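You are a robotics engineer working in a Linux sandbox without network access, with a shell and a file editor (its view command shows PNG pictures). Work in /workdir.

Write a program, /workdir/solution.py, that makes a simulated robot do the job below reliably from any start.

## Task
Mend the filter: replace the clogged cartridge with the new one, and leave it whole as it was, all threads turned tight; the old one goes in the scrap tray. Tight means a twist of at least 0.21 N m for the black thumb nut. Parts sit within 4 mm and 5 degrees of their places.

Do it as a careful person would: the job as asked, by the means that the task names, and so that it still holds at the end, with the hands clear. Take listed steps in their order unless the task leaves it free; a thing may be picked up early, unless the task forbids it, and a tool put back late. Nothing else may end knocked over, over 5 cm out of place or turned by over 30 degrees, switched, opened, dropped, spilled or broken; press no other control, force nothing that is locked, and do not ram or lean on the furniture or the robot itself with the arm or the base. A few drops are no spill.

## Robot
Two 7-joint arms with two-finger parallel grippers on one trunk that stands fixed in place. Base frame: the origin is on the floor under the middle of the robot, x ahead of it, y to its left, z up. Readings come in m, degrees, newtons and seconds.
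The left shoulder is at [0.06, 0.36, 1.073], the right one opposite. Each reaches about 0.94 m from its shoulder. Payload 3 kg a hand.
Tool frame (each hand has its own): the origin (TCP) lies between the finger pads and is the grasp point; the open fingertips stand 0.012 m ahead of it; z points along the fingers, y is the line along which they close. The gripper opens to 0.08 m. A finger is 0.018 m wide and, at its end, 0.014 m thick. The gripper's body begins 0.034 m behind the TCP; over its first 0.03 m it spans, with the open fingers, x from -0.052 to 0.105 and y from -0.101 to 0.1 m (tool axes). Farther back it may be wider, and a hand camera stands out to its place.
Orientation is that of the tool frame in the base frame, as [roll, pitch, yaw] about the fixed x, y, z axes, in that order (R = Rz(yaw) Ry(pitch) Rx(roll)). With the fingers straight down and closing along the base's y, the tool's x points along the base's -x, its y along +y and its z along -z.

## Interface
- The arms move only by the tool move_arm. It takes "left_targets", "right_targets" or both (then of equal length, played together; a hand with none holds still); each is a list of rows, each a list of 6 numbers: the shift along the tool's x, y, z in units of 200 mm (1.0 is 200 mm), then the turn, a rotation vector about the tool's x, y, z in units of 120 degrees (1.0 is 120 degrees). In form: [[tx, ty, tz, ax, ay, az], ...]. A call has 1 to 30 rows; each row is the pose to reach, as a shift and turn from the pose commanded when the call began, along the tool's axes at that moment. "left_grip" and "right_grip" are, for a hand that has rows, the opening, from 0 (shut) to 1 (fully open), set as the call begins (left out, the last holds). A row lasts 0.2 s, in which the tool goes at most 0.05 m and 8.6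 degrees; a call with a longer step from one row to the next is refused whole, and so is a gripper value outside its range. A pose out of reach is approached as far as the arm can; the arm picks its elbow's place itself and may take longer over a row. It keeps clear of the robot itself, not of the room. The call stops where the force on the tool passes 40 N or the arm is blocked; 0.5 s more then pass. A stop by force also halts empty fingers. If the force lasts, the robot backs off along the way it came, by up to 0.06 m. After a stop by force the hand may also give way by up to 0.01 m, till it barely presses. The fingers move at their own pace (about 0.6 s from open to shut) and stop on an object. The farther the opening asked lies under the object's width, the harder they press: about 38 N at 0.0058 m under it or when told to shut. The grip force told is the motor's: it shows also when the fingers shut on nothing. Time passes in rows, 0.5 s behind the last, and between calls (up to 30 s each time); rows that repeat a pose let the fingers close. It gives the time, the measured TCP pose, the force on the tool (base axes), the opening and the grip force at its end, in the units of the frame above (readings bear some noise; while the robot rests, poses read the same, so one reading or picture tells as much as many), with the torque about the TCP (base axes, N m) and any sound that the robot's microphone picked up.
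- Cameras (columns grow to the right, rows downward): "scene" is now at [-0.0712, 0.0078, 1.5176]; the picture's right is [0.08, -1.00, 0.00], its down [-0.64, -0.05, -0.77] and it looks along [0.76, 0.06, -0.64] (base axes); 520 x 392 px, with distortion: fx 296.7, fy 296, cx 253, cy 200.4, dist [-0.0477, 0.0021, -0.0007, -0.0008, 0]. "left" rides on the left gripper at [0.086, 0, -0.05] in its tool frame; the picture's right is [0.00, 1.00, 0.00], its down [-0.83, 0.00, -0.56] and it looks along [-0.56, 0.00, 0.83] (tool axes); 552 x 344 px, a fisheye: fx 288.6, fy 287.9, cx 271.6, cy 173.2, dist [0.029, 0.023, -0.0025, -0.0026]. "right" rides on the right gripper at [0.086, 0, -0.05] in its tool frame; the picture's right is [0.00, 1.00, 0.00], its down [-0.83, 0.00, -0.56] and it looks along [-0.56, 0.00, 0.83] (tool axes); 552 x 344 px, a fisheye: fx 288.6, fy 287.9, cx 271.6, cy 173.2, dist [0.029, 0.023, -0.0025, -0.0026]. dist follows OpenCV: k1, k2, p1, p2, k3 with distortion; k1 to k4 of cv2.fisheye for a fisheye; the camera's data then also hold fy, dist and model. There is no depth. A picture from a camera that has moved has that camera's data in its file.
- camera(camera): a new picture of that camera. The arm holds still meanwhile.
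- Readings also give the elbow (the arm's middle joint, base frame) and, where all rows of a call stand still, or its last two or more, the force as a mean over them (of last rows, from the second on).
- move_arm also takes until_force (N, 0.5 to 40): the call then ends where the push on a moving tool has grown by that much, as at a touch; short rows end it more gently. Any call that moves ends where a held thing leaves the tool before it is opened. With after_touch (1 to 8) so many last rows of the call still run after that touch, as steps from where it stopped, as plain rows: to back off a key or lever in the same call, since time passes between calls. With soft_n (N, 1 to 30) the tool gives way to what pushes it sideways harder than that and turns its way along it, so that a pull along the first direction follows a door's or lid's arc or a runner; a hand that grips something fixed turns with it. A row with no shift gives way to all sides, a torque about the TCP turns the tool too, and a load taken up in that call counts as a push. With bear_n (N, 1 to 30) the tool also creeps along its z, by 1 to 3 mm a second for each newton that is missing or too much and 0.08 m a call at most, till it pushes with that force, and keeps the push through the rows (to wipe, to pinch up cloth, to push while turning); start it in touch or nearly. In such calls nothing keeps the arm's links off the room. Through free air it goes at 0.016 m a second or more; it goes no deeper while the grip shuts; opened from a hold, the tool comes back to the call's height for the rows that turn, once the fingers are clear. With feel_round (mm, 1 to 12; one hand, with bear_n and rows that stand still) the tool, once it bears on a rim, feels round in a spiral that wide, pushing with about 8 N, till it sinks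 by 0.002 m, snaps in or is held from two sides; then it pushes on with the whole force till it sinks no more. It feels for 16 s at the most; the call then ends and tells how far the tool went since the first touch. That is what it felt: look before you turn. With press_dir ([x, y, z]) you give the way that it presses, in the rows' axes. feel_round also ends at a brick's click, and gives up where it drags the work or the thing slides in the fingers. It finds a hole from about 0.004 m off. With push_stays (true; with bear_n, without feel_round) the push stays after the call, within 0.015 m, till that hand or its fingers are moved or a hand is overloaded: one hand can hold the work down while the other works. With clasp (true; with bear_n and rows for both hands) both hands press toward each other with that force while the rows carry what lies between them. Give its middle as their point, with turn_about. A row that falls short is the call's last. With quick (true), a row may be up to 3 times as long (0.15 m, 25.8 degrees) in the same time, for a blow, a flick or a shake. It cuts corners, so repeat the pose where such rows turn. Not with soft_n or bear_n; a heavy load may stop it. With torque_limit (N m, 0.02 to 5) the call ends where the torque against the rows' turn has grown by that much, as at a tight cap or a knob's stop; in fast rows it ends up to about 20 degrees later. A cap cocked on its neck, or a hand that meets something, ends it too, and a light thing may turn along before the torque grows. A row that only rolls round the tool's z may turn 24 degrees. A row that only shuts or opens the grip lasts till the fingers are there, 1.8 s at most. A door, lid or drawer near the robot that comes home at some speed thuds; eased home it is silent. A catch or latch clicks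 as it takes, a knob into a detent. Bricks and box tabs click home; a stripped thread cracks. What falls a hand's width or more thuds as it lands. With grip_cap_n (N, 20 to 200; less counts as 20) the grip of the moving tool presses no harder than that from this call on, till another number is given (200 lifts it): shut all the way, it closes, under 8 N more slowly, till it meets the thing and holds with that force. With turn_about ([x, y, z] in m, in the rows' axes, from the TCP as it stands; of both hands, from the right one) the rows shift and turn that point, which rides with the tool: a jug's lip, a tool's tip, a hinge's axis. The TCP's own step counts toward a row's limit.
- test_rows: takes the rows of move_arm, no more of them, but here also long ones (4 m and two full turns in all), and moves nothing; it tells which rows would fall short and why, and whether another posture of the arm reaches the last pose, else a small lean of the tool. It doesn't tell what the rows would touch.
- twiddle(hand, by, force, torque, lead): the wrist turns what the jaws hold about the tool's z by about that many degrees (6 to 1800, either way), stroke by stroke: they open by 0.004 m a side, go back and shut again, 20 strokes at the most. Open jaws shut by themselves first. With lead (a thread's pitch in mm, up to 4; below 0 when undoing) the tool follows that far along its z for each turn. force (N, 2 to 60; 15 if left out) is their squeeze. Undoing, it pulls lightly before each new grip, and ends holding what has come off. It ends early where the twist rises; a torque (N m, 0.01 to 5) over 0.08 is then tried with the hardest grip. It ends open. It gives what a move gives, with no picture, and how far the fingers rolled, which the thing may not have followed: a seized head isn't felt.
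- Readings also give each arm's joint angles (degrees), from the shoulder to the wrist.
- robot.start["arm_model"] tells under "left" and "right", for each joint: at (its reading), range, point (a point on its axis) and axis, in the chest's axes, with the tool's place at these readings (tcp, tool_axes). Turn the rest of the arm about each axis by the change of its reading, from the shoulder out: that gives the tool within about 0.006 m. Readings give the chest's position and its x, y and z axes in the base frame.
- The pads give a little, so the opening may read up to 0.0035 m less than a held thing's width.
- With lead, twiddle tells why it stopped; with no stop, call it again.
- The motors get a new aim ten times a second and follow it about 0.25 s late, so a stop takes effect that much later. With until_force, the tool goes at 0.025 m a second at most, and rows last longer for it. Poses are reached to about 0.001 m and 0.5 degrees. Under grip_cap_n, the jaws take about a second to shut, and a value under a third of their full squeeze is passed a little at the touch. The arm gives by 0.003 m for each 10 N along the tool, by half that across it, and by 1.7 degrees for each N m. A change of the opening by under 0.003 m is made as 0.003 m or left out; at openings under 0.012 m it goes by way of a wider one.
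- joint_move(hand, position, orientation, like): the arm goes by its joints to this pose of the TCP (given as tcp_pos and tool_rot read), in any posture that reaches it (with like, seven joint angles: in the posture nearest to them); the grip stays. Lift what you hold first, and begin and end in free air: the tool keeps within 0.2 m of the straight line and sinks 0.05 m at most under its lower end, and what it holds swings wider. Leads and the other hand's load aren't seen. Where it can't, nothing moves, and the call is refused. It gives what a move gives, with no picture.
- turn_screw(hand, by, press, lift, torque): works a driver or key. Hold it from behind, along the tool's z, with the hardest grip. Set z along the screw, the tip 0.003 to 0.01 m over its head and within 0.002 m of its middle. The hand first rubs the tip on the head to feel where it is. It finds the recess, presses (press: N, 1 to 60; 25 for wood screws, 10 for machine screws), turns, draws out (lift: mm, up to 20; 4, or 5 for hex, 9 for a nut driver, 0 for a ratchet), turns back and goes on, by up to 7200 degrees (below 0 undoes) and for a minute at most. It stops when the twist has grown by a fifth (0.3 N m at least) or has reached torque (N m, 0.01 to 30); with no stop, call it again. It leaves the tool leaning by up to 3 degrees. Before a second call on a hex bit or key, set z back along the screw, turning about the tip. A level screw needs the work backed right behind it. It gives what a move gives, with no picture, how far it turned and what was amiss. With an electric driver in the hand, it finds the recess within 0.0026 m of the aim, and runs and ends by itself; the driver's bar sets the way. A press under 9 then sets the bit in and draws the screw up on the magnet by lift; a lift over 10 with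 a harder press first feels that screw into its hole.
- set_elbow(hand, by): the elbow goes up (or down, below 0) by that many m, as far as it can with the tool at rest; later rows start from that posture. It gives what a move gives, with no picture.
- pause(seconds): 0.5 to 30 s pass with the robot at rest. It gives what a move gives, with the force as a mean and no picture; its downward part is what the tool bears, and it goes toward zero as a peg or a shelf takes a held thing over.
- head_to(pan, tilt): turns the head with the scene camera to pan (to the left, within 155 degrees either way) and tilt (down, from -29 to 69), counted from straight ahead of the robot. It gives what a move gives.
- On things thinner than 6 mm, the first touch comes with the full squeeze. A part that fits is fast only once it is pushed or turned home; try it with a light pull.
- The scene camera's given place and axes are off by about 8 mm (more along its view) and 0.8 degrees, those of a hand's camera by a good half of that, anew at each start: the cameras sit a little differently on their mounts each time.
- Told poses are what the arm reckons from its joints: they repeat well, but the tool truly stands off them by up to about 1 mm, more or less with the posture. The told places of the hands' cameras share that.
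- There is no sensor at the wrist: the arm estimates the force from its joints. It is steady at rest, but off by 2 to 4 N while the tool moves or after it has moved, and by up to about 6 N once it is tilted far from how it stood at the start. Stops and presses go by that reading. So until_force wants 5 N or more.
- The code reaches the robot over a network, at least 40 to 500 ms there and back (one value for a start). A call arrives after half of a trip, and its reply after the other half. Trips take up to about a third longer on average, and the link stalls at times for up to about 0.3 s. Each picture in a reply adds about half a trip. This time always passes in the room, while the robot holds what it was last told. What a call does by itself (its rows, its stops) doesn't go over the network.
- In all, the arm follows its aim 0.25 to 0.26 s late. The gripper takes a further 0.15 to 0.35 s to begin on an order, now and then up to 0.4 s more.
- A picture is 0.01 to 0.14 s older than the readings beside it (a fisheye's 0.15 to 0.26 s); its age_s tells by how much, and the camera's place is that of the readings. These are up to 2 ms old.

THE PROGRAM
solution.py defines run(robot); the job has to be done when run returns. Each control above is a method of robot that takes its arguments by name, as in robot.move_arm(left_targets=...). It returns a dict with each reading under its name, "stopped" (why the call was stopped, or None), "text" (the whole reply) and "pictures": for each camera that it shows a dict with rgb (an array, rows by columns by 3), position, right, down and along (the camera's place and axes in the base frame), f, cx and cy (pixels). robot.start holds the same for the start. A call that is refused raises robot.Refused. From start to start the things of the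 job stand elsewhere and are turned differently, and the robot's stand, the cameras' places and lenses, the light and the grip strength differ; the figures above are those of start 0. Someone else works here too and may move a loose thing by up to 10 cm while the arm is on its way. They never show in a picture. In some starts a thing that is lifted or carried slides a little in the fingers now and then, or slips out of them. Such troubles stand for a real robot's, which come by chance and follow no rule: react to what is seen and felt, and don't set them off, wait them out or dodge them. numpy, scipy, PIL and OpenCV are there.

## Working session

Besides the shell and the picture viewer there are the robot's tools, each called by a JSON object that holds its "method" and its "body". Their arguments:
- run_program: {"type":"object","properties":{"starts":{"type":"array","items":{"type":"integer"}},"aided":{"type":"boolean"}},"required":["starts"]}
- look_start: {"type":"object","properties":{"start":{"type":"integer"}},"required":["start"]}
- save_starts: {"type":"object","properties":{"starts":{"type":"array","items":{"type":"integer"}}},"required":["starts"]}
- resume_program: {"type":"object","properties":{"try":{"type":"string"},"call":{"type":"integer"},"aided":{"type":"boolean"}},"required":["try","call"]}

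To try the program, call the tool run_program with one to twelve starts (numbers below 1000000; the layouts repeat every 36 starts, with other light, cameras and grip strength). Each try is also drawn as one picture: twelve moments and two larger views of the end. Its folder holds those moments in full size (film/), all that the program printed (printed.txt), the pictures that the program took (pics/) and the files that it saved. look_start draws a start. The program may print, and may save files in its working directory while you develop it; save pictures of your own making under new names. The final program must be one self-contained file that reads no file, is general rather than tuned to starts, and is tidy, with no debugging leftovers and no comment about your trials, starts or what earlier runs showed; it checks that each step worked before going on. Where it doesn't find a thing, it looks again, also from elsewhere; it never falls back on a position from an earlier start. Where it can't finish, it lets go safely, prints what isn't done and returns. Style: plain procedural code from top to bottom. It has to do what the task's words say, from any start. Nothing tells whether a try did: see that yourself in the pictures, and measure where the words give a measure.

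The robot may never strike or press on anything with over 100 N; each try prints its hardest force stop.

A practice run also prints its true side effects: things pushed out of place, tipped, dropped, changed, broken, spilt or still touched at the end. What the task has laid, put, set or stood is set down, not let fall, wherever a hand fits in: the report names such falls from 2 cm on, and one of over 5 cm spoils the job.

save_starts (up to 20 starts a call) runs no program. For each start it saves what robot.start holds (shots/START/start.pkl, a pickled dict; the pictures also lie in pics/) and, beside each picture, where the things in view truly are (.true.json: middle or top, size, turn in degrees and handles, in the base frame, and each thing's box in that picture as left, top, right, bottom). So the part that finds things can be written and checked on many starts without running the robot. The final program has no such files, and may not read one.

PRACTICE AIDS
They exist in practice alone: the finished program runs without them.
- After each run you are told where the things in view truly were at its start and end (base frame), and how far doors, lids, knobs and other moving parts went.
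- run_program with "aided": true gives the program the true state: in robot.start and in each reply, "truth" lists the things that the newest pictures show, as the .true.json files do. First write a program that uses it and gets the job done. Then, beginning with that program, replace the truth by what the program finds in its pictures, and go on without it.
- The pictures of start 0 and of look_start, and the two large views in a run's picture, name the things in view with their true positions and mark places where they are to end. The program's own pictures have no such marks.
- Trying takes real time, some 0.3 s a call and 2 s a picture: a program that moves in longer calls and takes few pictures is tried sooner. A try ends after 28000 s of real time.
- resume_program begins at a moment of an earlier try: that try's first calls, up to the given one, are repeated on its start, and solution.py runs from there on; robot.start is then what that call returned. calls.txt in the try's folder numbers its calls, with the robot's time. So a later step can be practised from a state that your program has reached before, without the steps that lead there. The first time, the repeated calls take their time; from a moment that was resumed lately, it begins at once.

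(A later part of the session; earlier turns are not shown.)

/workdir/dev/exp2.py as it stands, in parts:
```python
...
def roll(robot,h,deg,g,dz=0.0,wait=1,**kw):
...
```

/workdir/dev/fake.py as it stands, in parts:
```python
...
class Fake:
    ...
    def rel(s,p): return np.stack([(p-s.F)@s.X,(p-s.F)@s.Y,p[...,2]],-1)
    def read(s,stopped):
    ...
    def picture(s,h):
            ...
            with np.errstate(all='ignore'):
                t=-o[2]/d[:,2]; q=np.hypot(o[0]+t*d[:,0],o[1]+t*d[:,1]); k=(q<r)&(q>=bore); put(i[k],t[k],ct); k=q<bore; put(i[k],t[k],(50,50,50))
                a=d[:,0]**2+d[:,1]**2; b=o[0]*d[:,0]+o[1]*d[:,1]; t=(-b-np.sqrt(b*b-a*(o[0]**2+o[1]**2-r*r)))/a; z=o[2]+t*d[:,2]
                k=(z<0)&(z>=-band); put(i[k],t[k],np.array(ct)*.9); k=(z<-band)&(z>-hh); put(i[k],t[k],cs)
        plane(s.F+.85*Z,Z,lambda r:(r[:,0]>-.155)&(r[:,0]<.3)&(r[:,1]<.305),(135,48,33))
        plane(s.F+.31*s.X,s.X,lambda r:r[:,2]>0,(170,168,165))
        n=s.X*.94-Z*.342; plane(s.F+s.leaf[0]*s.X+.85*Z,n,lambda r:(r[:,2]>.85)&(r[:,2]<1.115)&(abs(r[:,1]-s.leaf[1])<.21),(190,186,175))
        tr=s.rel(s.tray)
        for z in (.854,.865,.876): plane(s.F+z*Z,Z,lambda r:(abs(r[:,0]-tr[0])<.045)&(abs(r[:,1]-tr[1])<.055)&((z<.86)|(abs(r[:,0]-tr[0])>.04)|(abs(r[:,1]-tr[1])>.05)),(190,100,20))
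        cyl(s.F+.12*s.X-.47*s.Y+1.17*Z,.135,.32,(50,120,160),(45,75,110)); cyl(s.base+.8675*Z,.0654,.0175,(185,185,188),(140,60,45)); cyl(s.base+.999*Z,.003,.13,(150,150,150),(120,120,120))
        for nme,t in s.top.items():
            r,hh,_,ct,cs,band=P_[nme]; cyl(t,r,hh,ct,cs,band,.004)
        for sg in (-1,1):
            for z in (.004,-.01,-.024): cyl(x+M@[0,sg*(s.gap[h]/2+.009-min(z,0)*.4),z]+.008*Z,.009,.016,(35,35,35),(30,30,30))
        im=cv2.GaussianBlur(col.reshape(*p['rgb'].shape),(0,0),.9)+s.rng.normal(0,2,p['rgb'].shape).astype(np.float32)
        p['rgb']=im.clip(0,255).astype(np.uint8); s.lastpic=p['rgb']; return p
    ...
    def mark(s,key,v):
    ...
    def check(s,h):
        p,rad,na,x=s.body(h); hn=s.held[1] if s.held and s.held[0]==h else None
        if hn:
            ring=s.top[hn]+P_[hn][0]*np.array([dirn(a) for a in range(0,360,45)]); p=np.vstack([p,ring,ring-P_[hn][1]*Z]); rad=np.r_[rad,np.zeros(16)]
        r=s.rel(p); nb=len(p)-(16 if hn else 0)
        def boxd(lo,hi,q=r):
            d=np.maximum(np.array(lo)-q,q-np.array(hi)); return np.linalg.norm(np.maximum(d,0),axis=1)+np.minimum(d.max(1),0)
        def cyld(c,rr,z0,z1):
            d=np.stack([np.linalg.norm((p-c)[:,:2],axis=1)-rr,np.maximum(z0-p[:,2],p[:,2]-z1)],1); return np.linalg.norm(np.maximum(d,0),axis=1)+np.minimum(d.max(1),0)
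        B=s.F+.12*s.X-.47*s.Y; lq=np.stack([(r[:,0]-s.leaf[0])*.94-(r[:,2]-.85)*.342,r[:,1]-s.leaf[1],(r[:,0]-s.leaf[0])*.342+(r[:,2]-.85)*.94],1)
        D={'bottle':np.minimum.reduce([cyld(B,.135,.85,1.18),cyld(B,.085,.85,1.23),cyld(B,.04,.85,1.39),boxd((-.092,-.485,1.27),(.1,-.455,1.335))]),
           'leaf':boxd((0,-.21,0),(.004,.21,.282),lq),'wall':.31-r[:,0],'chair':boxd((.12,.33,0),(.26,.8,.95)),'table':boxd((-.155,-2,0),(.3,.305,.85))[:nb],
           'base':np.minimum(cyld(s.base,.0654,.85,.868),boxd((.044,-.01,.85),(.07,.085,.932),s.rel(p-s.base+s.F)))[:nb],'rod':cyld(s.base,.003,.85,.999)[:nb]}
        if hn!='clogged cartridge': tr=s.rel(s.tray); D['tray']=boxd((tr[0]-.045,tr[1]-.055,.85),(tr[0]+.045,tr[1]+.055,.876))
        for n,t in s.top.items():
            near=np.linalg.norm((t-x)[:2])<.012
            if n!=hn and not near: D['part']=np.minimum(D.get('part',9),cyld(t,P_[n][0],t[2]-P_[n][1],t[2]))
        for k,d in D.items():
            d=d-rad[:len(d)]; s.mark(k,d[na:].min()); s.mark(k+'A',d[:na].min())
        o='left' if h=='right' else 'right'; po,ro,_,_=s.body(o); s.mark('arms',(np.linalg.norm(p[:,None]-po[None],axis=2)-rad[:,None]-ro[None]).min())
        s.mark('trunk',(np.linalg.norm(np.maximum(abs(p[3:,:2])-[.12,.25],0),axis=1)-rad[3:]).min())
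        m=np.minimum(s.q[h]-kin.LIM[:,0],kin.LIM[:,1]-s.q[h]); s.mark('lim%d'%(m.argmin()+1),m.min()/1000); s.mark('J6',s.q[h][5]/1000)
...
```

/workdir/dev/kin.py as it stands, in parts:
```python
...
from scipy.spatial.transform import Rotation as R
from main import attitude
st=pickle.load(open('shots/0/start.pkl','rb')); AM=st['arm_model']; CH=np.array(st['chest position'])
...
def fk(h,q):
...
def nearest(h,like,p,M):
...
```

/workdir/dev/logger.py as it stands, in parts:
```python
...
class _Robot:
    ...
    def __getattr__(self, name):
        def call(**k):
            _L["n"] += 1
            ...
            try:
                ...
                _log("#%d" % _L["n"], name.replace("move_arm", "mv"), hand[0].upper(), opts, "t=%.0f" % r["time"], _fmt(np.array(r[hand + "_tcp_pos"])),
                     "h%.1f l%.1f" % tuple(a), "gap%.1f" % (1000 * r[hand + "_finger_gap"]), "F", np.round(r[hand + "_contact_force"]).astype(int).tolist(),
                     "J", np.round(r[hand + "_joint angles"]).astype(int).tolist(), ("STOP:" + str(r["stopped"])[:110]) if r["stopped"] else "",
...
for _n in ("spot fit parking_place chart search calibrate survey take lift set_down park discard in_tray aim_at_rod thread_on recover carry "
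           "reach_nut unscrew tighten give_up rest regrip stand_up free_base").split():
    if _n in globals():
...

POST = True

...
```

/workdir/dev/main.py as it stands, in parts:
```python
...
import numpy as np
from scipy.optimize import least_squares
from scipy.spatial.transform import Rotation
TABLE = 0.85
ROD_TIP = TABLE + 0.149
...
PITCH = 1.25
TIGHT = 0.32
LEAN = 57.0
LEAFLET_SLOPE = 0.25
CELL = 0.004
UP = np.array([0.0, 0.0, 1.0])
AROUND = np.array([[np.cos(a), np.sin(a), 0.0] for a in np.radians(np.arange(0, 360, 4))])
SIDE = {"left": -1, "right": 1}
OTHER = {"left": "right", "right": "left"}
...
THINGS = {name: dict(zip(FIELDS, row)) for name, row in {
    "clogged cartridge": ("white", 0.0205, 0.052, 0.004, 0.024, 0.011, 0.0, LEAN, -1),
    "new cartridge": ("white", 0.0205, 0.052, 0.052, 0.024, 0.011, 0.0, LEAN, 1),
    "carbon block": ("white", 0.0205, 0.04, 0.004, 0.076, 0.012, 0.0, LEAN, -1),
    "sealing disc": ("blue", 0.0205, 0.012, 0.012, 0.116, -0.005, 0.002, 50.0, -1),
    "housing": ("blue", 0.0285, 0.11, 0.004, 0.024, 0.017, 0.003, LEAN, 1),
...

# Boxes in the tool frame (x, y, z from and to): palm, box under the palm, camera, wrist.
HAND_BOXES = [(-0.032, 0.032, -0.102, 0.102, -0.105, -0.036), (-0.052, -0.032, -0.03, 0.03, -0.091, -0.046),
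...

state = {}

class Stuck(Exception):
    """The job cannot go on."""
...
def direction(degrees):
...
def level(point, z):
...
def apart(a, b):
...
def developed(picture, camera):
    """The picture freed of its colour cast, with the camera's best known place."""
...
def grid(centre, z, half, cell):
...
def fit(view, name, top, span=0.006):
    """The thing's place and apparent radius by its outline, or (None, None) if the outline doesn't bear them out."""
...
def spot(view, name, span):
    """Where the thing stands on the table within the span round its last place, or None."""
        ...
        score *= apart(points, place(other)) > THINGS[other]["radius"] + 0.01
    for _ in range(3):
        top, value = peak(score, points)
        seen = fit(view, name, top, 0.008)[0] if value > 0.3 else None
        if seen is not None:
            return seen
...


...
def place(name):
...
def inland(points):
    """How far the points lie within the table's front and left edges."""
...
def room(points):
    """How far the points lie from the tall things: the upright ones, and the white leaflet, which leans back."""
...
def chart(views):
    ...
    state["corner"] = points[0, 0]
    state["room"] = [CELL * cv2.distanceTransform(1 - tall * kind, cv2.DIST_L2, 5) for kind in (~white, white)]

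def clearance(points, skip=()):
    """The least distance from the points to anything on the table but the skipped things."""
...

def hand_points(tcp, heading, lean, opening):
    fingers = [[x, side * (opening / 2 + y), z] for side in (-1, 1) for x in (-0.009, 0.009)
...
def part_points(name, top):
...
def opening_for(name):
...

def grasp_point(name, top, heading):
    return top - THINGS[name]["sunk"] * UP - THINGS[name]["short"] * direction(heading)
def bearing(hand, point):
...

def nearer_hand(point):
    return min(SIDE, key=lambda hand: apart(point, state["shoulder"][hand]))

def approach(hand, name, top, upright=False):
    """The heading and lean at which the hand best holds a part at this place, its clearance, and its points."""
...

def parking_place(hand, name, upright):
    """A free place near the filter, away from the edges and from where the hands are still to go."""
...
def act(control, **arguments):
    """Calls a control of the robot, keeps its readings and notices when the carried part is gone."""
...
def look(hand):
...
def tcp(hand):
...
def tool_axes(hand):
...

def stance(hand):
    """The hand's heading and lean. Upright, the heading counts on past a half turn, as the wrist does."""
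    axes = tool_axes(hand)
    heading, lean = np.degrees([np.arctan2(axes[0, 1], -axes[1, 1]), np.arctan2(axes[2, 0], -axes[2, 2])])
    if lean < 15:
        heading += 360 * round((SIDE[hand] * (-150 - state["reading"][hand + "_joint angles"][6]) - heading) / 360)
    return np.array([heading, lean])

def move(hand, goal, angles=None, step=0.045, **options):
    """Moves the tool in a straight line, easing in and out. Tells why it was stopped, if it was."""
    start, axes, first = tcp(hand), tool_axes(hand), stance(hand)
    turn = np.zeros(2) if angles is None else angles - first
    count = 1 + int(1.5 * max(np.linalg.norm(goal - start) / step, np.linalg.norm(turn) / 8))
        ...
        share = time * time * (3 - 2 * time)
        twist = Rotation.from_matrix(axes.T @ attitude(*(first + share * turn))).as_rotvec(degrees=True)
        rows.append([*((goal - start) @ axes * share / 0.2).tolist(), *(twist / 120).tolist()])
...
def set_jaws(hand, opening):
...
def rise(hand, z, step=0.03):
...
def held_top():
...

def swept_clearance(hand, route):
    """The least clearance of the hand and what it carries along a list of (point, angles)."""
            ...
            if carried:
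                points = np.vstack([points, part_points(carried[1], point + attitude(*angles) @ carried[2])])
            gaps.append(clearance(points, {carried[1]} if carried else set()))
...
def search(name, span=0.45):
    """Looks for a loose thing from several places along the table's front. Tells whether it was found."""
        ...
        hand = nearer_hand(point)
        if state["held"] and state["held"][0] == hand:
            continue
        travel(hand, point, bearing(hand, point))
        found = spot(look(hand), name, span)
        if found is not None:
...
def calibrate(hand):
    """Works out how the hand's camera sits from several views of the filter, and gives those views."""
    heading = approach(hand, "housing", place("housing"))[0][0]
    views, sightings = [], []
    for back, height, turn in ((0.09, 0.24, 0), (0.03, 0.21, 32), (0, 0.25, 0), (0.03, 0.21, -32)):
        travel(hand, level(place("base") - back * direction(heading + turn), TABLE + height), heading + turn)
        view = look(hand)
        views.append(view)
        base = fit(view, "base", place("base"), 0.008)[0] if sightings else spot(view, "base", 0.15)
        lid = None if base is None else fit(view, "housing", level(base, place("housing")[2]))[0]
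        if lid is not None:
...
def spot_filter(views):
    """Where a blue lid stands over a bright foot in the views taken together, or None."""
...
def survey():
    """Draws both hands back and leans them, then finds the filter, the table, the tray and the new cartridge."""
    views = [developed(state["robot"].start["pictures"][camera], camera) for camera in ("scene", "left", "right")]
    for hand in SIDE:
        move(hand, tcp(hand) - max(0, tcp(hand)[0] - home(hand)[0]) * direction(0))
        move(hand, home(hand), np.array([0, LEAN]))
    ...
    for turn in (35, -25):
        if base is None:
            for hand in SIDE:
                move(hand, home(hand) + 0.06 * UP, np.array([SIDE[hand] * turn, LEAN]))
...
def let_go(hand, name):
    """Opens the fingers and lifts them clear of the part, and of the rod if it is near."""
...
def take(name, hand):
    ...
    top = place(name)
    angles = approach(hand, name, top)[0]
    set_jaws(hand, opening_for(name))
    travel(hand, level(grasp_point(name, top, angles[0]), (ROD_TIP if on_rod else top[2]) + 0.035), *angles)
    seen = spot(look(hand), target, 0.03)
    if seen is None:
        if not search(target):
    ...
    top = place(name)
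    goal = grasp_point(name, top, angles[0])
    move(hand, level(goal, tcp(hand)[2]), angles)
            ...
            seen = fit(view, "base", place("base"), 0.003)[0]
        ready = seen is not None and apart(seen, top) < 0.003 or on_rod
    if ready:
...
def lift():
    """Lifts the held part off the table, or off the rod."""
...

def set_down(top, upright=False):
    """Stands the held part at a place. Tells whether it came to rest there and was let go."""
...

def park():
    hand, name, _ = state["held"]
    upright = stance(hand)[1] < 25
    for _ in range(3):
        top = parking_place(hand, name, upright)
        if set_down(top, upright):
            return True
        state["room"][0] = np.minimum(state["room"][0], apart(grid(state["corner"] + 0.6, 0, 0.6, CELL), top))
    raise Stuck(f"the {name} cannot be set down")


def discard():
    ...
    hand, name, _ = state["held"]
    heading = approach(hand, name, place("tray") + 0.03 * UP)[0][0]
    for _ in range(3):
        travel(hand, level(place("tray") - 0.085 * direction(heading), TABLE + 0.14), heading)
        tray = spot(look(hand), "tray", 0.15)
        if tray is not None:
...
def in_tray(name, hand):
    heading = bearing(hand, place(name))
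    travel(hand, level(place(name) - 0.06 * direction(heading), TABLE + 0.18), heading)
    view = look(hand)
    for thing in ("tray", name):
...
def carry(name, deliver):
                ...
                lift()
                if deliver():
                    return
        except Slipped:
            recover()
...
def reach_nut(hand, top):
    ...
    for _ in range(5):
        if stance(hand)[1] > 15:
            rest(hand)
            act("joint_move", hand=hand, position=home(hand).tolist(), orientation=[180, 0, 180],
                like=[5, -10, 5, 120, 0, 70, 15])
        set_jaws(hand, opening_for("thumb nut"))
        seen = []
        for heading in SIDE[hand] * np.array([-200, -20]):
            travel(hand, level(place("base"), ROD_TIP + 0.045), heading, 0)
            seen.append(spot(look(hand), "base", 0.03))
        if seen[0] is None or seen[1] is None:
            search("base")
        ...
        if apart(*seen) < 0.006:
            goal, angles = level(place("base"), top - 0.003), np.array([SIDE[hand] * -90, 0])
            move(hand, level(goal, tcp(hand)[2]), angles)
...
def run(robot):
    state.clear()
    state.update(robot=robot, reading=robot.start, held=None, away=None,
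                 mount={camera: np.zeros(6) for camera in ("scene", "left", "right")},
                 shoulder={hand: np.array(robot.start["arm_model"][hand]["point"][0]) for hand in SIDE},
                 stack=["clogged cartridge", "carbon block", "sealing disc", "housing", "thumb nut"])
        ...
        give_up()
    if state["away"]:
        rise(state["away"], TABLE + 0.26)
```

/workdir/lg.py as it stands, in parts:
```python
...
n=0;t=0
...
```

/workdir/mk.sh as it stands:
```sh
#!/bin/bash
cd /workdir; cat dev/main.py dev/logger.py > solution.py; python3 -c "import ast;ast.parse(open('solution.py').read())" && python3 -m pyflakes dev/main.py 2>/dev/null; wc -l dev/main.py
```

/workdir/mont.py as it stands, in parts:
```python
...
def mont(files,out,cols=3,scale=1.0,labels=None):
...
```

```bash
cd /workdir; cat runs/011_start24/log.txt | sed 's/ None \[\]//' | cut -c1-200
```

```text
open -3 0.35 0.36 55.5 0.0477 0.2 []
open -3 0.29 0.29 58.4 0.0477 0.1 []
open -3 0.29 0.29 61.6 0.0477 0.2 []
open -3 0.27 0.27 64.4 0.0477 0.1 []
open -3 0.26 0.26 67.6 0.0477 0.0 []
open -3 0.24 0.24 70.4 0.0477 0.0 []
open 3 0.11 0.1 67.6 0.0477 0.1 []
open 3 0.13 0.13 64.6 0.0477 0.1 []
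open 3 0.07 0.07 61.4 0.0477 0.0 []
open 3 0.06 0.05 58.4 0.0477 0.0 []
open 3 0.14 0.14 55.6 0.0477 0.1 []
open 3 0.11 0.11 52.5 0.0477 0.1 []
[{'name': 'black thumb nut', 'centre': [0.766, 0.1, 0.993], 'size': [0.032, 0.032, 0.018], 'yaw': -111.0, 'tilt': 0, 'foot_top_z': [0.984, 1.002]}]
shut 0 -0.02 0.22 52.6 0.0304 40.5 [(-111.0, 0.993), -90.0]
undo -3 0.12 0.16 55.1 0.0304 40.1 [(-109.0, 0.993), -90.0]
undo -3 -0.01 0.11 58.3 0.0304 39.6 [(-107.0, 0.993), -90.0]
undo -3 -0.05 0.01 61.4 0.0304 39.7 [(-104.0, 0.993), -90.0]
undo -3 -0.12 -0.08 64.3 0.0304 40.1 [(-101.0, 0.993), -90.0]
undo -3 -0.13 -0.04 67.3 0.0304 39.9 [(-98.0, 0.993), -90.0]
undo -3 -0.09 -0.04 70.3 0.0304 40.0 [(-95.0, 0.993), -90.0]
undo -3 0.03 0.04 73.6 0.0304 40.2 [(-92.0, 0.993), -90.0]
undo -3 0.13 0.15 76.5 0.0304 40.0 [(-89.0, 0.993), -90.0]
undo -3 0.15 0.18 79.2 0.0304 40.1 [(-86.0, 0.993), -90.0]
undo -3 0.15 0.15 82.2 0.0304 39.8 [(-83.0, 0.993), -90.0]
undo -3 0.17 0.18 85.2 0.0304 39.8 [(-80.0, 0.993), -90.0]
undo -3 0.19 0.2 88.3 0.0304 40.3 [(-77.0, 0.993), -90.0]
undo -3 0.04 0.05 91.5 0.0304 40.1 [(-74.0, 0.993), -90.0]
undo -3 0.04 0.01 94.3 0.0304 39.8 [(-71.0, 0.993), -90.0]
do 3 0.09 0.1 91.7 0.0304 40.0 [(-73.0, 0.993), -90.0]
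do 3 0.1 0.09 88.6 0.0304 40.3 [(-77.0, 0.993), -90.0]
do 3 0.09 0.09 85.4 0.0304 40.0 [(-80.0, 0.993), -90.0]
do 3 0.1 0.12 82.6 0.0304 39.6 [(-83.0, 0.993), -90.0]
do 3 0.24 0.23 79.7 0.0304 40.0 [(-85.0, 0.993), -90.0]
do 3 0.36 0.32 76.5 0.0304 40.1 [(-89.0, 0.993), -90.0]
do 3 0.37 0.32 73.7 0.0304 40.3 [(-91.0, 0.993), -90.0]
do 3 0.26 0.3 70.4 0.0304 40.3 [(-95.0, 0.993), -90.0]
do 3 0.2 0.2 67.7 0.0304 39.7 [(-97.0, 0.993), -90.0]
do 3 0.27 0.17 64.6 0.0304 40.7 [(-100.0, 0.993), -90.0]
do 3 0.33 0.29 61.7 0.0304 40.0 [(-103.0, 0.993), -90.0]
do 3 0.52 0.48 58.8 0.0304 39.9 [(-106.0, 0.993), -90.0]
do 3 0.53 0.48 55.8 0.0304 39.7 [(-109.0, 0.993), -90.0]
do 3 0.46 0.36 52.8 0.0304 40.4 [(-111.0, 0.993), -90.0]
do 3 0.44 0.54 49.9 0.0306 39.8 [(-114.0, 0.993), -91.0]
do 3 0.47 0.37 47.0 0.0306 39.4 [(-116.0, 0.993), -91.0]
do 3 0.68 0.68 43.9 0.0306 39.8 [(-119.0, 0.993), -91.0]
do 3 0.7 0.71 41.0 0.0306 39.6 [(-121.0, 0.993), -91.0]
do 3 1.04 0.66 38.0 0.0306 39.9 [(-123.0, 0.993), -91.0]
do 3 0.77 0.67 34.9 0.0307 40.0 [(-124.0, 0.993), -91.0]
do 3 0.7 0.47 31.8 0.031 39.5 [(-124.0, 0.993), -91.0]
do 3 0.59 0.49 28.6 0.0312 40.2 [(-124.0, 0.993), -91.0]
do 3 0.46 0.37 25.8 0.0312 39.8 [(-124.0, 0.993), -91.0]
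do 3 0.36 0.26 22.6 0.0312 40.2 [(-124.0, 0.993), -91.0]
do 3 0.09 0.03 19.6 0.031 40.2 [(-124.0, 0.993), -91.0]
do 3 0.1 -0.02 16.2 0.0307 39.7 [(-124.0, 0.993), -91.0]
do 3 0.22 0.08 13.2 0.0306 40.2 [(-124.0, 0.993), -91.0]
do 3 0.34 0.23 10.7 0.0306 40.1 [(-124.0, 0.993), -91.0]
do 3 0.53 0.12 8.1 0.0306 39.8 [(-125.0, 0.993), -91.0]
do 3 0.63 0.21 5.1 0.0307 40.4 [(-126.0, 0.993), -91.0]
do 3 0.51 0.55 1.8 0.0309 39.7 [(-126.0, 0.993), -91.0]
do 3 0.45 0.39 -1.0 0.031 40.1 [(-126.0, 0.993), -91.0]
do 3 0.48 0.25 -4.2 0.0312 39.6 [(-126.0, 0.993), -91.0]
do 3 0.47 0.15 -7.4 0.0312 40.1 [(-127.0, 0.993), -91.0]
do 3 0.45 0.19 -10.5 0.0312 39.8 [(-127.0, 0.993), -91.0]
do 3 0.32 -0.01 -13.5 0.031 39.7 [(-127.0, 0.993), -91.0]
undo -3 -0.09 -0.14 -10.9 0.031 40.2 [(-126.0, 0.993), -91.0]
undo -3 -0.2 -0.11 -7.9 0.0312 40.1 [(-126.0, 0.993), -91.0]
undo -3 -0.02 -0.03 -4.6 0.0312 40.4 [(-125.0, 0.993), -91.0]
undo -3 0.09 0.05 -1.4 0.031 39.4 [(-125.0, 0.993), -91.0]
undo -3 0.03 0.16 1.4 0.031 39.9 [(-125.0, 0.993), -91.0]
undo -3 0.1 0.17 4.7 0.0307 40.1 [(-125.0, 0.993), -91.0]
rel 0 0.16 0.17 4.2 0.0557 0.1 [(-125.0, 0.993), -91.0]
```

```bash
cd /workdir; cp dev/main.py dev/main_v1.py; cat > /tmp/edit1.py <<'EOF'
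import re
s=open('dev/main.py').read()
def rep(a,b,n=1):
    global s
    assert s.count(a)>=1,a
    s=s.replace(a,b) if n==0 else s.replace(a,b,n)
def func(name,new):
    global s
    m=re.search(r'^def '+name+r'\(.*?(?=^\n\n(?:def |# ---)|\Z)',s,re.S|re.M)
    assert m,name
    s=s[:m.start()]+(new.strip('\n')+'\n' if new else '')+s[m.end()+(0 if new else 2):]
rep('TIGHT = 0.32','TIGHT = 0.4')
rep('LEAN = 57.0\n','LEAN = 57.0\nOUTWARD = 27.0\n')
rep('SIDE = {"left"','FLIP = np.diag([-1.0, 1.0, -1.0])\nSIDE = {"left"')
a=s.index('# Boxes in the tool frame'); b=s.index('state = {}')
s=s[:a]+'''# Boxes in the right tool's frame (x, y, z from and to): palm, box under the palm, camera, wrist, and the joint
# behind the wrist, which stands out sideways while the hand leans.
BOXES = [np.mgrid[x0:x1:4j, y0:y1:10j, z0:z1:4j].reshape(3, -1).T for x0, x1, y0, y1, z0, z1 in (
    (-0.032, 0.032, -0.102, 0.102, -0.105, -0.036), (-0.052, -0.032, -0.03, 0.03, -0.091, -0.046),
    (0.032, 0.111, -0.02, 0.02, -0.089, -0.055), (-0.055, 0.055, -0.055, 0.055, -0.27, -0.12),
    (-0.06, 0.1, 0.0, 0.15, -0.27, -0.165))]
UPRIGHT_JOINTS = [5, -10, 5, 120, 0, 70, 15]
LEANING_JOINTS = [0, -30, 0, 155, -84, 26, -78]

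'''+s[b:]
rep('''    state["room"] = [CELL * cv2.distanceTransform(1 - tall * kind, cv2.DIST_L2, 5) for kind in (~white, white)]''',
'''    state["room"] = [CELL * (distance_transform_edt(1 - tall * kind) - distance_transform_edt(tall * kind))
                     for kind in (~white, white)]''')
rep('from scipy.optimize','from scipy.ndimage import distance_transform_edt\nfrom scipy.optimize')
func('attitude','''
def attitude(angles):
    """The tool's axes for a heading, a lean and a roll."""
    return Rotation.from_euler("ZYX", angles + [180, 0, 0], degrees=True).as_matrix() @ FLIP


def upright(angles):
    return angles[1] < 25
''')
func('hand_points','''
def hand_points(hand, point, angles, opening):
    fingers = [[x, side * (opening / 2 + y), z] for side in (-1, 1) for x in (-0.009, 0.009)
               for y, z in ((0, 0.012), (0.014, 0.012), (0, -0.01), (0.02, -0.012), (0.032, -0.034))]
    shape = np.vstack([fingers, *(BOXES[:-1] if upright(angles) else BOXES)])
    return point + shape * [1, SIDE[hand], 1] @ attitude(angles).T
''')
func('grasp_point','''
def grasp_point(name, top, angles):
    return top - THINGS[name]["sunk"] * UP - THINGS[name]["short"] * direction(angles[0])
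''')
func('nearer_hand','''
def leaning(hand, point, turn=OUTWARD, lean=LEAN):
    """A leaning stance at a point, turned outward from the shoulder's line so that the wrist stays bent."""
    return np.array([bearing(hand, point) - SIDE[hand] * turn, lean, 0])


def nearer_hand(point):
    return min(SIDE, key=lambda hand: apart(point, state["shoulder"][hand]))
''')
func('approach','''
def approach(hand, name, top, from_above=False):
    """The stance in which the hand best holds a part at this place, its clearance, and its points."""
    skip = {name} | ({"rod", *state["stack"]} if apart(top, place("base")) < 0.01 else set())
    skip |= {"tray"} if apart(top, place("tray")) < 0.04 else set()
    if from_above:
        turns = np.arange(-52, 37, 3)
        tilt = 12 if apart(top, state["shoulder"][hand]) > 0.76 else 0
        stances = [np.append(heading, tilt * direction(bearing(hand, top) - heading)[:2] * [1, -1])
                   for heading in SIDE[hand] * (3 * turns - 110)]
    else:
        turns = np.arange(-12, 43, 6)
        stances = [leaning(hand, top, OUTWARD + turn, THINGS[name]["lean"]) for turn in turns]
    hands = [hand_points(hand, grasp_point(name, top, angles), angles, opening_for(name)) for angles in stances]
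    gaps = np.array([clearance(points, skip) for points in hands])
    best = np.argmax(np.minimum(gaps, 0.025) - 4e-6 * turns**2)
    return stances[best], gaps[best], hands[best]
''')
func('parking_place','''
def parking_place(hand, name, from_above, refused):
    """A free place near the filter, away from the edges and from where the hands are still to go."""
    thing, base = THINGS[name], place("base")
    errands = [(side, "new cartridge", level(base, TABLE + 0.076)) for side in SIDE]
    errands.append(("left", "clogged cartridge", place("tray") + 0.03 * UP))
    if "new cartridge" not in (name, *state["stack"]):
        errands.append((state["hand"]["new cartridge"], "new cartridge", place("new cartridge")))
    reserved = np.vstack([approach(*errand)[2] for errand in errands])
    spots = grid(base, TABLE + thing["height"], 0.45, 0.015).reshape(-1, 3)
    reach = apart(spots, state["shoulder"][hand])
    free = (inland(spots) > thing["radius"] + 0.022) & (room(spots) > thing["radius"] + 0.02)
    free &= (reach > 0.5) & (reach < (0.74 if from_above else 0.82))
    free &= (spots - base) @ direction(state["facing"]) < 0.08
    for top in refused:
        free &= apart(spots, top) > 0.05
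    spots = spots[free]
    crossing = np.maximum(0, 0.04 + thing["side"] * (spots - base) @ direction(state["facing"] + 90))
    costs = apart(spots, base) + 3 * np.maximum(0, 0.075 - inland(spots)) + 2 * crossing
    chosen, least = None, np.inf
    for cost, top in zip(np.sort(costs), spots[np.argsort(costs)]):
        room_left = clearance(part_points(name, top), {name}) - 0.005
        gap = min(room_left, np.maximum(apart(reserved, top) - thing["radius"], reserved[:, 2] - top[2]).min())
        if room_left > 0.005 and cost + 15 * max(0, 0.022 - gap) < least:
            room_left = min(approach(hand, name, top, mode)[1] for mode in {False, from_above})
            cost += 15 * max(0, 0.022 - min(gap, room_left))
            if room_left > 0.005 and cost < least:
                chosen, least = top, cost
    if chosen is None:
        raise Stuck(f"there is no free place for the {name}")
    return chosen
''')
func('stance','''
def stance(hand):
    """The hand's heading, lean and roll. Upright, the heading counts on past a half turn, as the wrist does."""
    angles = Rotation.from_matrix(tool_axes(hand) @ FLIP).as_euler("ZYX", degrees=True) - [180, 0, 0]
    about = SIDE[hand] * (-150 - state["reading"][hand + "_joint angles"][6]) if upright(angles) else 0
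    return angles + [360 * round((about - angles[0]) / 360), 0, 0]
''')
rep('turn = np.zeros(2) if','turn = np.zeros(3) if')
rep('attitude(*(first + share * turn))','attitude(first + share * turn)')
rep('attitude(*angles)','attitude(angles)',0)
func('swept_clearance','''
def route_gaps(hand, route):
    """The clearances of the hand and what it carries, step by step along a list of (point, angles)."""
    gaps = []
    carried = state["held"] if state["held"] and state["held"][0] == hand else None
    for (start, first), (goal, last) in zip(route, route[1:]):
        count = 2 + int(max(np.linalg.norm(goal - start) / 0.012, np.linalg.norm(last - first) / 6))
        for share in np.linspace(0, 1, count):
            point, angles = start + share * (goal - start), first + share * (last - first)
            points = hand_points(hand, point, angles, state["reading"][hand + "_finger_gap"])
            if carried:
                points = np.vstack([points, part_points(carried[1], point + attitude(angles) @ carried[2])])
            gaps.append(clearance(points, {carried[1]} if carried else set()))
    return np.array(gaps)
''')
func('travel','''
def go(hand, goal, angles):
    """Goes straight to a point, or else over the low things and round the tall ones. Tells whether it got there."""
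    start, end = (tcp(hand), stance(hand)), (goal, angles)
    low = max(start[0][2], goal[2])
    routes = [[start, end]]
    if route_gaps(hand, routes[0]).min() < 0.025:
        for z in np.arange(low, max(low, TABLE + 0.28) + 0.001, 0.03):
            over = [(level(point, z), pose) for point, pose in (start, end)]
            for back in (0, 0.05, 0.11):
                detour = [(point - back * direction(state["facing"]), pose) for point, pose in over if back]
                routes.append([start, over[0], *detour, over[1], end])
    route = min(routes, key=lambda route: np.sum(0.01 + np.exp(-route_gaps(hand, route) / 0.005)))
    gaps = route_gaps(hand, route)
    if gaps.min() < min(0, gaps[0] - 0.003):
        return False
    for point, pose in route[1:]:
        if np.linalg.norm(point - tcp(hand)) > 0.002 or np.abs(pose - stance(hand)).max() > 1:
            if move(hand, point, pose) and move(hand, point, pose, until_force=12):
                return False
    return np.linalg.norm(goal - tcp(hand)) < 0.01
''')
func('home','''
def home(hand, from_above):
    """The hand's point and stance at rest, before the table."""
    angles = [-180 * SIDE[hand], 0, 0] if from_above else [-30 * SIDE[hand], LEAN, 0]
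    return level(state["shoulder"][hand], TABLE + 0.26) + (0.42 if from_above else 0.46) * direction(0), np.array(angles)


def take_posture(hand, from_above):
    point, angles = home(hand, from_above)
    joints = UPRIGHT_JOINTS if from_above else LEANING_JOINTS
    if np.abs(np.subtract(state["reading"][hand + "_joint angles"], joints)).max() > 4:
        orientation = Rotation.from_matrix(attitude(angles)).as_euler("xyz", degrees=True)
        act("joint_move", hand=hand, position=point.tolist(), orientation=orientation.tolist(), like=joints)
''')
func('rest','''
def rest(hand, from_above=False):
    """Brings the hand home and the arm into its standard posture, from which it drifts as it works."""
    if not go(hand, *home(hand, upright(stance(hand)))):
        raise Stuck(f"the {hand} hand has no way back")
    take_posture(hand, from_above)


def travel(hand, goal, angles):
    """Goes to a point in free air, with the other hand out of the way. Tells whether it got there."""
    other = OTHER[hand]
    if apart(tcp(other), home(other, False)[0]) > 0.05:
        rest(other, upright(stance(other)))
    if upright(angles) != upright(stance(hand)):
        rest(hand, upright(angles))
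    return go(hand, goal, angles)
''')
rep('''        if state["held"] and state["held"][0] == hand:
            continue
        travel(hand, point, bearing(hand, point))
''','''        if state["held"] and state["held"][0] == hand or not travel(hand, point, leaning(hand, point)):
            continue
''')
rep('''    heading = approach(hand, "housing", place("housing"))[0][0]
    views, sightings = [], []
    for back, height, turn in ((0.09, 0.24, 0), (0.03, 0.21, 32), (0, 0.25, 0), (0.03, 0.21, -32)):
        travel(hand, level(place("base") - back * direction(heading + turn), TABLE + height), heading + turn)
''','''    views, sightings = [], []
    for back, height, turn in ((0.09, 0.24, 35), (0.03, 0.21, 65), (0, 0.25, 35), (0.03, 0.21, 12)):
        angles = leaning(hand, place("base"), turn)
        if not travel(hand, level(place("base") - back * direction(angles[0]), TABLE + height), angles):
            continue
''')
a=s.index('    """Draws both hands back and leans them'); b=s.index('    if base is None:\n        raise Stuck("the filter is not to be seen")')
s=s[:a]+'''    """Draws both hands back, then finds the filter, the table, the tray and the new cartridge."""
    views = [developed(state["robot"].start["pictures"][camera], camera) for camera in ("scene", "left", "right")]
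    for hand in SIDE:
        point, angles = home(hand, True)
        move(hand, tcp(hand) - max(0, tcp(hand)[0] - point[0]) * direction(0))
        move(hand, point, angles)
        views.append(look(hand))
    base = spot_filter(views)
    for turn in (35, -25):
        if base is None:
            for hand in SIDE:
                point, angles = home(hand, True)
                move(hand, point + 0.08 * UP, angles + [SIDE[hand] * turn, 0, 0])
                views.append(look(hand))
                move(hand, point, angles)
            base = spot_filter(views)
'''+s[b:]
rep('''    angles = approach(hand, name, top)[0]
    set_jaws(hand, opening_for(name))
    travel(hand, level(grasp_point(name, top, angles[0]), (ROD_TIP if on_rod else top[2]) + 0.035), *angles)
    seen = spot(look(hand), target, 0.03)
''','''    angles, gap, _ = approach(hand, name, top)
    if gap < 0.012 and not on_rod:
        angles, gap, _ = max((approach(hand, name, top, mode) for mode in (False, True)), key=lambda way: way[1])
    rest(hand, upright(angles))
    set_jaws(hand, opening_for(name))
    hover = level(grasp_point(name, top, angles), (ROD_TIP if on_rod else top[2]) + 0.035)
    seen = spot(look(hand), target, 0.03) if gap > 0 and travel(hand, hover, angles) else None
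''')
rep('goal = grasp_point(name, top, angles[0])','goal = grasp_point(name, top, angles)')
rep('ready = seen is not None and apart(seen, top) < 0.003 or on_rod','ready = seen is not None and apart(seen, top) < 0.003')
func('set_down','''
def set_down(top):
    """Stands the held part at a place. Tells whether it came to rest there and was let go."""
    hand, name, offset = state["held"]
    angles = approach(hand, name, top, upright(stance(hand)))[0]
    goal = top - attitude(angles) @ offset
    if not travel(hand, goal + 0.015 * UP, angles):
        return False
    for _ in range(3):
        if not move(hand, goal - 0.0015 * UP, angles, until_force=9) or tcp(hand)[2] < goal[2] + 0.001:
            break
    if tcp(hand)[2] > goal[2] + 0.009:
        rise(hand, tcp(hand)[2] + 0.02)
        return False
    state["place"][name] = level(held_top(), top[2])
    let_go(hand, name)
    return True
''')
func('park','''
def park():
    hand, name, _ = state["held"]
    refused = []
    for _ in range(4):
        refused.append(parking_place(hand, name, upright(stance(hand)), refused))
        if set_down(refused[-1]):
            return True
    raise Stuck(f"the {name} cannot be set down")
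''')
rep('''    heading = approach(hand, name, place("tray") + 0.03 * UP)[0][0]
    for _ in range(3):
        travel(hand, level(place("tray") - 0.085 * direction(heading), TABLE + 0.14), heading)
''','''    for _ in range(3):
        angles = approach(hand, name, place("tray") + 0.03 * UP)[0]
        travel(hand, level(place("tray") - 0.085 * direction(angles[0]), TABLE + 0.14), angles)
''')
rep('''    heading = bearing(hand, place(name))
    travel(hand, level(place(name) - 0.06 * direction(heading), TABLE + 0.18), heading)
''','''    angles = stance(hand)
    travel(hand, level(place(name) - 0.06 * direction(angles[0]), TABLE + 0.18), angles)
''')
rep('''        travel(hand, top - attitude(angles) @ state["held"][2], *angles)
''','''        if not travel(hand, top - attitude(angles) @ state["held"][2], angles):
            continue
''')
rep('''                lift()
                if deliver():
''','''                lift()
                if upright(stance(hand)) and deliver is not park:
                    park()
                elif deliver():
''')
rep('''        if stance(hand)[1] > 15:
            rest(hand)
            act("joint_move", hand=hand, position=home(hand).tolist(), orientation=[180, 0, 180],
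                like=[5, -10, 5, 120, 0, 70, 15])
        set_jaws(hand, opening_for("thumb nut"))
        seen = []
        for heading in SIDE[hand] * np.array([-200, -20]):
            travel(hand, level(place("base"), ROD_TIP + 0.045), heading, 0)
            seen.append(spot(look(hand), "base", 0.03))
''','''        rest(hand, True)
        set_jaws(hand, opening_for("thumb nut"))
        seen = []
        for heading in (-200, -20):
            there = travel(hand, level(place("base"), ROD_TIP + 0.045), np.array([SIDE[hand] * heading, 0, 0]))
            seen.append(spot(look(hand), "base", 0.03) if there else None)
''')
rep('np.array([SIDE[hand] * -90, 0])','np.array([SIDE[hand] * -90, 0, 0])')
rep('''                view = look(hand)
                fit(view, "housing", place("housing"), 0.003), fit(view, "base", place("base"), 0.003)
                return
''','''                base = fit(look(hand), "base", place("base"), 0.004)[0]
                if base is not None and apart(base, goal) < 0.003:
                    return
''')
rep('held=None, away=None,','held=None,')
rep('''shoulder={hand: np.array(robot.start["arm_model"][hand]["point"][0]) for hand in SIDE},''',
'''shoulder={hand: np.add(robot.start["arm_model"][hand]["point"][0], robot.start["chest position"])
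                           for hand in SIDE},''')
rep('''    if state["away"]:
        rise(state["away"], TABLE + 0.26)''','''    for hand in SIDE:
        rise(hand, TABLE + 0.26)''')
open('dev/main.py','w').write(s)
l=open('dev/logger.py').read()
l=l.replace('"h%.1f l%.1f" % tuple(a)','"h%.1f l%.1f" % tuple(a[:2])').replace('POST = True','POST = False').replace('give_up rest regrip','give_up regrip')
open('dev/logger.py','w').write(l)
EOF
python3 /tmp/edit1.py && ./mk.sh; python3 - <<'EOF'
import sys; sys.path.insert(0,'dev')
import kin,numpy as np
from main import *
np.set_printoptions(precision=2,suppress=True)
for h in SIDE:
    sh=np.array(kin.AM[h]['point'][0])+kin.CH; state['shoulder']={h:sh}
    for fa,J in ((True,UPRIGHT_JOINTS),(False,LEANING_JOINTS)):
        p,a=home(h,fa); q=kin.nearest(h,J,p,attitude(a)); x,M,P,A=kin.fk(h,q)
        up=A[5]*(1 if h=='right' else -1)
        print(h,q,'wrist in tool',(P[4]-x)@M,'plate',up@M,'elbow',P[3])
a=np.array([110,*(12*direction(3-110)[:2]*[1,-1])]); print(a,attitude(a)[:,2])
EOF
```

```text
958 dev/main.py
left [  2.6  -23.97  -2.34 137.6   -1.04  66.35   0.88] wrist in tool [ 0.09  0.   -0.21] plate [ 0.02 -1.   -0.  ] elbow [0.01 0.37 1.4 ]
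left [  0.69 -30.23   0.7  154.74 -84.07  25.76 -77.95] wrist in tool [ 0.02 -0.09 -0.21] plate [-0.98 -0.21 -0.  ] elbow [-0.03  0.36  1.39]
right [  2.6  -23.97  -2.34 137.6   -1.04  66.37   0.88] wrist in tool [ 0.09 -0.   -0.21] plate [0.02 1.   0.  ] elbow [ 0.01 -0.37  1.4 ]
right [  0.69 -30.24   0.71 154.76 -84.06  25.77 -77.95] wrist in tool [ 0.02  0.09 -0.21] plate [-0.98  0.21  0.  ] elbow [-0.03 -0.36  1.39]
[110.    -3.51  11.48] [ 0.21  0.01 -0.98]
```

```bash
cd /workdir; sed -i 's/(-0.06, 0.1, 0.0, 0.15, -0.27, -0.165)/(-0.12, 0.07, 0.03, 0.15, -0.27, -0.16)/; s/^UPRIGHT_JOINTS = .*/UPRIGHT_JOINTS = [3, -24, -2, 138, -1, 66, 1]/; s/^LEANING_JOINTS = .*/LEANING_JOINTS = [1, -30, 1, 155, -84, 26, -78]/' dev/main.py
python3 - <<'EOF'
s=open('dev/fake.py').read()
s=s.replace("if hn!='clogged cartridge': tr=s.rel(s.tray); D['tray']=boxd((tr[0]-.045,tr[1]-.055,.85),(tr[0]+.045,tr[1]+.055,.876))","tr=s.rel(s.tray); D['tray']=boxd((tr[0]-.045,tr[1]-.055,.85),(tr[0]+.045,tr[1]+.055,.876))[:nb-16 if np.linalg.norm((x-s.tray)[:2])<.02 else nb if hn=='clogged cartridge' else None]")
open('dev/fake.py','w').write(s)
EOF
export OMP_NUM_THREADS=1 OPENBLAS_NUM_THREADS=1; time python3 dev/fake.py 0 0 24 21 0 28 19 13 18 2
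```

```text
24 BAD t=627 n=246 trunk=-48#10 table=2#97 arms=14#13 |  The filter is not mended: the clogged cartridge could not be brought to its place. On the rod: nothing. (37s)
21 BAD t=693 n=271 trunk=-56#10 table=2#95 arms=33#13 |  The filter is not mended: the clogged cartridge could not be brought to its place. On the rod: nothing. (35s)
 0 BAD t=65 n=51 trunk=-50#10 |  The filter is not mended: the tray is not to be seen. On the rod: clogged cartridge, carbon block, sealing disc, housing, thumb nut. (12s)
28 BAD t=692 n=329 trunk=-54#10 table=2#97 part=7#239 arms=35#13 |  The filter is not mended: the clogged cartridge could not be brought to its place. On the rod: nothing. (64s)
19 BAD t=678 n=256 trunk=-53#10 table=2#96 |  The filter is not mended: the clogged cartridge could not be brought to its place. On the rod: nothing. (45s)
13 BAD t=811 n=385 trunk=-57#10 arms=-6#13 table=2#98 |  The filter is not mended: the clogged cartridge could not be brought to its place. On the rod: nothing. (66s)
18 BAD t=648 n=256 trunk=-56#10 table=2#95 arms=37#13 |  The filter is not mended: the clogged cartridge could not be brought to its place. On the rod: nothing. (41s)
 2 BAD t=540 n=182 trunk=-49#10 table=2#106 |  The filter is not mended: there is no free place for the clogged cartridge. On the rod: nothing. (31s)
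real	2m54.345s
user	5m26.763s
sys	0m3.985s
```

```bash
cd /workdir; python3 lg.py f0_start13 f 1 16 | cut -c1-170; python3 lg.py f0_start24 v 120 160 | head -30; python3 -c "
from mont import mont
mont(['runs/f0_start24/last.png','runs/f0_start0/last.png'],'m1.png',2,1,['24','0'])"
```

```text
 #1 mv L rows=3 t=1 [0.4800 0.2693 1.2138] h179.9 l-0.1 gap80.0 F [0,0,0] J [6,-24,5,122,2,82,10]
 #2 mv L rows=5 t=3 [0.4799 0.3599 1.1100] h180.0 l0.0 gap80.0 F [0,0,0] J [2,-24,-2,138,-1,66,1]
 #4 cam left  #5 mv R rows=3 t=5 [0.4800 -0.2137 1.1994] h-180.0 l-0.1 gap80.0 F [0,0,0] J [12,-21,6,122,2,79,17]
 #6 mv R rows=6 t=7 [0.4799 -0.3601 1.1099] h-180.0 l0.0 gap80.0 F [0,0,0] J [6,-24,-5,138,-2,66,2]
 #8 cam right  > chart (view,view,view,view)
 < chart {} [0.7240 0.0960 0.8675] 0 0.572 0.392
 > calibrate right
  #9 joint_move R position=(0.520,-0.360,1.110) orientation=(180.000,-57.000,-30.000) like=(1,-30,1,155) t=11 [0.5200 -0.3601 1.1100] h-30.0 l57.0 gap80.0 F [0,0,0] J [1,
  #10 mv R rows=16 t=15 [0.6340 0.0968 1.0900] h-0.5 l57.0 gap80.0 F [0,0,0] J [21,21,25,102,-83,42,-79]
  #12 cam right   = spot base [0.7156 0.1052 0.8675]
  = fit housing [0.7156 0.1049 0.9840] r28.33
  #13 mv R rows=6 t=18 [0.6895 0.1200 1.0600] h-29.7 l57.0 gap80.0 F [0,0,0] J [34,44,22,69,-76,75,-75]
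  #15 cam right   = fit base [0.7185 0.1046 0.8675] r65.05
  = fit housing [0.7185 0.1043 0.9840] r28.29
  #16 mv R rows=6 t=21 [0.7185 0.1046 1.1000] h0.3 l57.0 gap80.0 F [0,0,0] J [20,33,24,85,-81,41,-90]
  = spot base [0.7660 0.1000 0.8675]
  = fit old [0.7659 0.0999 0.9260] r20.50
  = fit base [0.7660 0.0999 0.8675] r65.38
 < take True
 > discard #127 t472
  = spot tray [0.7990 0.3150 0.8760]
  > set_down [0.7990 0.3150 0.9060] #132 t477
  < set_down False
  = spot tray [0.7990 0.3270 0.8760]
  > set_down [0.7990 0.3270 0.9060] #135 t479
  < set_down False
  = spot tray [0.8000 0.3150 0.8760]
  > set_down [0.8000 0.3150 0.9060] #138 t481
  < set_down False
  > park #138 t481
   = parking_place old [0.6610 0.2650 0.9020]
   > set_down [0.6610 0.2650 0.9020] #138 t481
    #140 mv L rows=1 uf=9 t=485 [0.6609 0.2649 0.8905] h6.0 l57.0 gap40.0 F [0,0,0] STOP:force
   < set_down True
  < park True
  > search tray #142 t487
   = spot tray [0.7960 0.3150 0.8760]
  < search True
 < discard False
 > take old left #145 t489
  = spot old [0.6611 0.2649 0.9020]
  = fit old [0.6611 0.2648 0.9020] r20.54
 < take True
 > park #157 t506
  = parking_place old [0.6610 0.2650 0.9020]
```

View /workdir/m1.png

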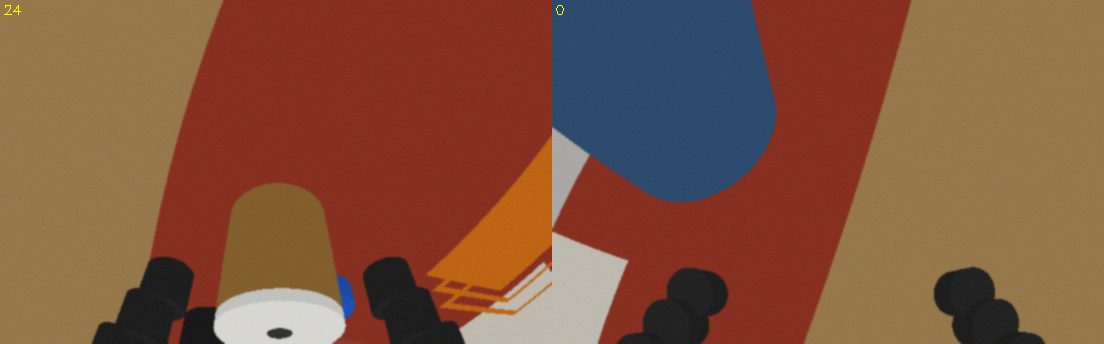

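```bash
cd /workdir; cat > ed.py <<'EOF'
import re
class Ed:
    def __init__(s,f='dev/main.py'): s.f=f; s.s=open(f).read()
    def rep(s,a,b,n=1):
        assert a in s.s,a
        s.s=s.s.replace(a,b) if n==0 else s.s.replace(a,b,n)
    def func(s,name,new):
        m=re.search(r'^def '+name+r'\(.*?(?=^\n\n(?:def |# ---)|\Z)',s.s,re.S|re.M); assert m,name
        s.s=s.s[:m.start()]+(new.strip('\n')+'\n' if new else '')+s.s[m.end()+(0 if new else 2):]
    def save(s): open(s.f,'w').write(s.s)
EOF
python3 - <<'EOF'
from ed import Ed
e=Ed()
e.rep('if not travel(hand, goal + 0.015 * UP, angles)','if not travel(hand, goal + 0.03 * UP, angles)')
e.rep('rise(hand, tcp(hand)[2] + 0.02)\n','rise(hand, goal[2] + 0.05)\n')
e.func('home','''
def home(hand, from_above):
    """The hand's point and stance at rest, before the table."""
    point = level(state["shoulder"][hand], TABLE + 0.26) + [0.42 if from_above else 0.46, -0.08 * SIDE[hand], 0]
    return point, np.array([-180 * SIDE[hand], 0, 0] if from_above else [-36 * SIDE[hand], LEAN, 0])
''')
e.rep('((0.09, 0.24, 35), (0.03, 0.21, 65), (0, 0.25, 35), (0.03, 0.21, 12))','((0.09, 0.24, 32), (0.03, 0.21, 60), (0, 0.25, 32), (0.03, 0.21, 10))')
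e.save()
e=Ed('dev/fake.py')
e.rep("s.mark('trunk',(np.linalg.norm(np.maximum(abs(p[3:,:2])-[.12,.25],0),axis=1)-rad[3:]).min())","s.mark('trunk',(np.minimum(boxd((-.2,-.25,0),(.1,.25,1.2),p),np.linalg.norm(p-[-.1,0,1.5],axis=1)-.13)-rad)[2:].min())")
e.rep("for z in (.854,.865,.876):","for z in (.854,.859,.864,.868,.872,.876):")
e.save()
EOF
python3 - <<'EOF'
import sys; sys.path.insert(0,'dev')
import kin,numpy as np
from main import *
np.set_printoptions(precision=1,suppress=True)
h='left'; state['shoulder']={h:np.array(kin.AM[h]['point'][0])+kin.CH}
for fa,J in ((True,[-8,-22,-2,136,-1,66,-10]),(False,[-9,-30,0,155,-84,26,-78])):
    p,a=home(h,fa); print(kin.nearest(h,J,p,attitude(a)))
EOF
python3 lg.py f0_start0 v | head -40
```

```text
[ -8.3 -22.6  -2.3 136.4  -1.   66.2 -10. ]
[ -9.3 -28.9  -1.4 153.7 -88.3  21.6 -77.9]
> survey #0 t0
 > chart (view,view,view,view) #8 t7
 < chart {} [0.7560 -0.0240 0.8675] 45 0.371 -0.252
 > calibrate left #8 t7
  = spot base [0.7536 -0.0208 0.8675]
  = fit housing [0.7536 -0.0213 0.9840] r28.33
  = fit base [0.7527 -0.0216 0.8675] r65.05
  = fit housing [0.7529 -0.0219 0.9840] r28.30
  = fit base [0.7539 -0.0213 0.8675] r65.06
  = fit housing [0.7542 -0.0216 0.9840] r28.33
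  = fit base [0.7551 -0.0214 0.8675] r65.06
  = fit housing [0.7551 -0.0219 0.9840] r28.37
 < calibrate {'left': [1.6,0.3,-1.3,1.6,4.8,2.4]} [0.7540 -0.0240 0.8675] 45 0.371 -0.252
 > calibrate right #21 t24
  = spot base [0.7502 -0.0283 0.8675]
  = fit housing [0.7500 -0.0273 0.9840] r28.10
  = fit base [0.7493 -0.0259 0.8675] r64.72
  = fit housing [0.7498 -0.0249 0.9840] r28.06
  = fit base [0.7510 -0.0281 0.8675] r64.76
  = fit housing [0.7512 -0.0271 0.9840] r28.12
  = fit base [0.7526 -0.0288 0.8675] r64.70
  = fit housing [0.7522 -0.0279 0.9840] r28.10
 < calibrate {'left': [1.6,0.3,-1.3,1.6,4.8,2.4],'right': [-1.8,-3.0,-1.4,0.4,-8.9,-0.2]} [0.7539 -0.0240 0.8675] 45 0.371 -0.252
 > chart (view,view,view,view) #36 t46
 < chart {'left': [1.6,0.3,-1.3,1.6,4.8,2.4],'right': [-1.8,-3.0,-1.4,0.4,-8.9,-0.2]} [0.7539 -0.0240 0.8675] 45 0.363 -0.389
 = spot tray None
 = spot tray None
 = spot tray None
 = spot tray None
 = spot tray None
 = spot tray None
 = spot tray None
 = spot tray None
 = spot tray None
 = spot tray None
 > search tray 0.600 #36 t46
  = spot tray None
  = spot tray None
  = spot tray None
  = spot tray None
```

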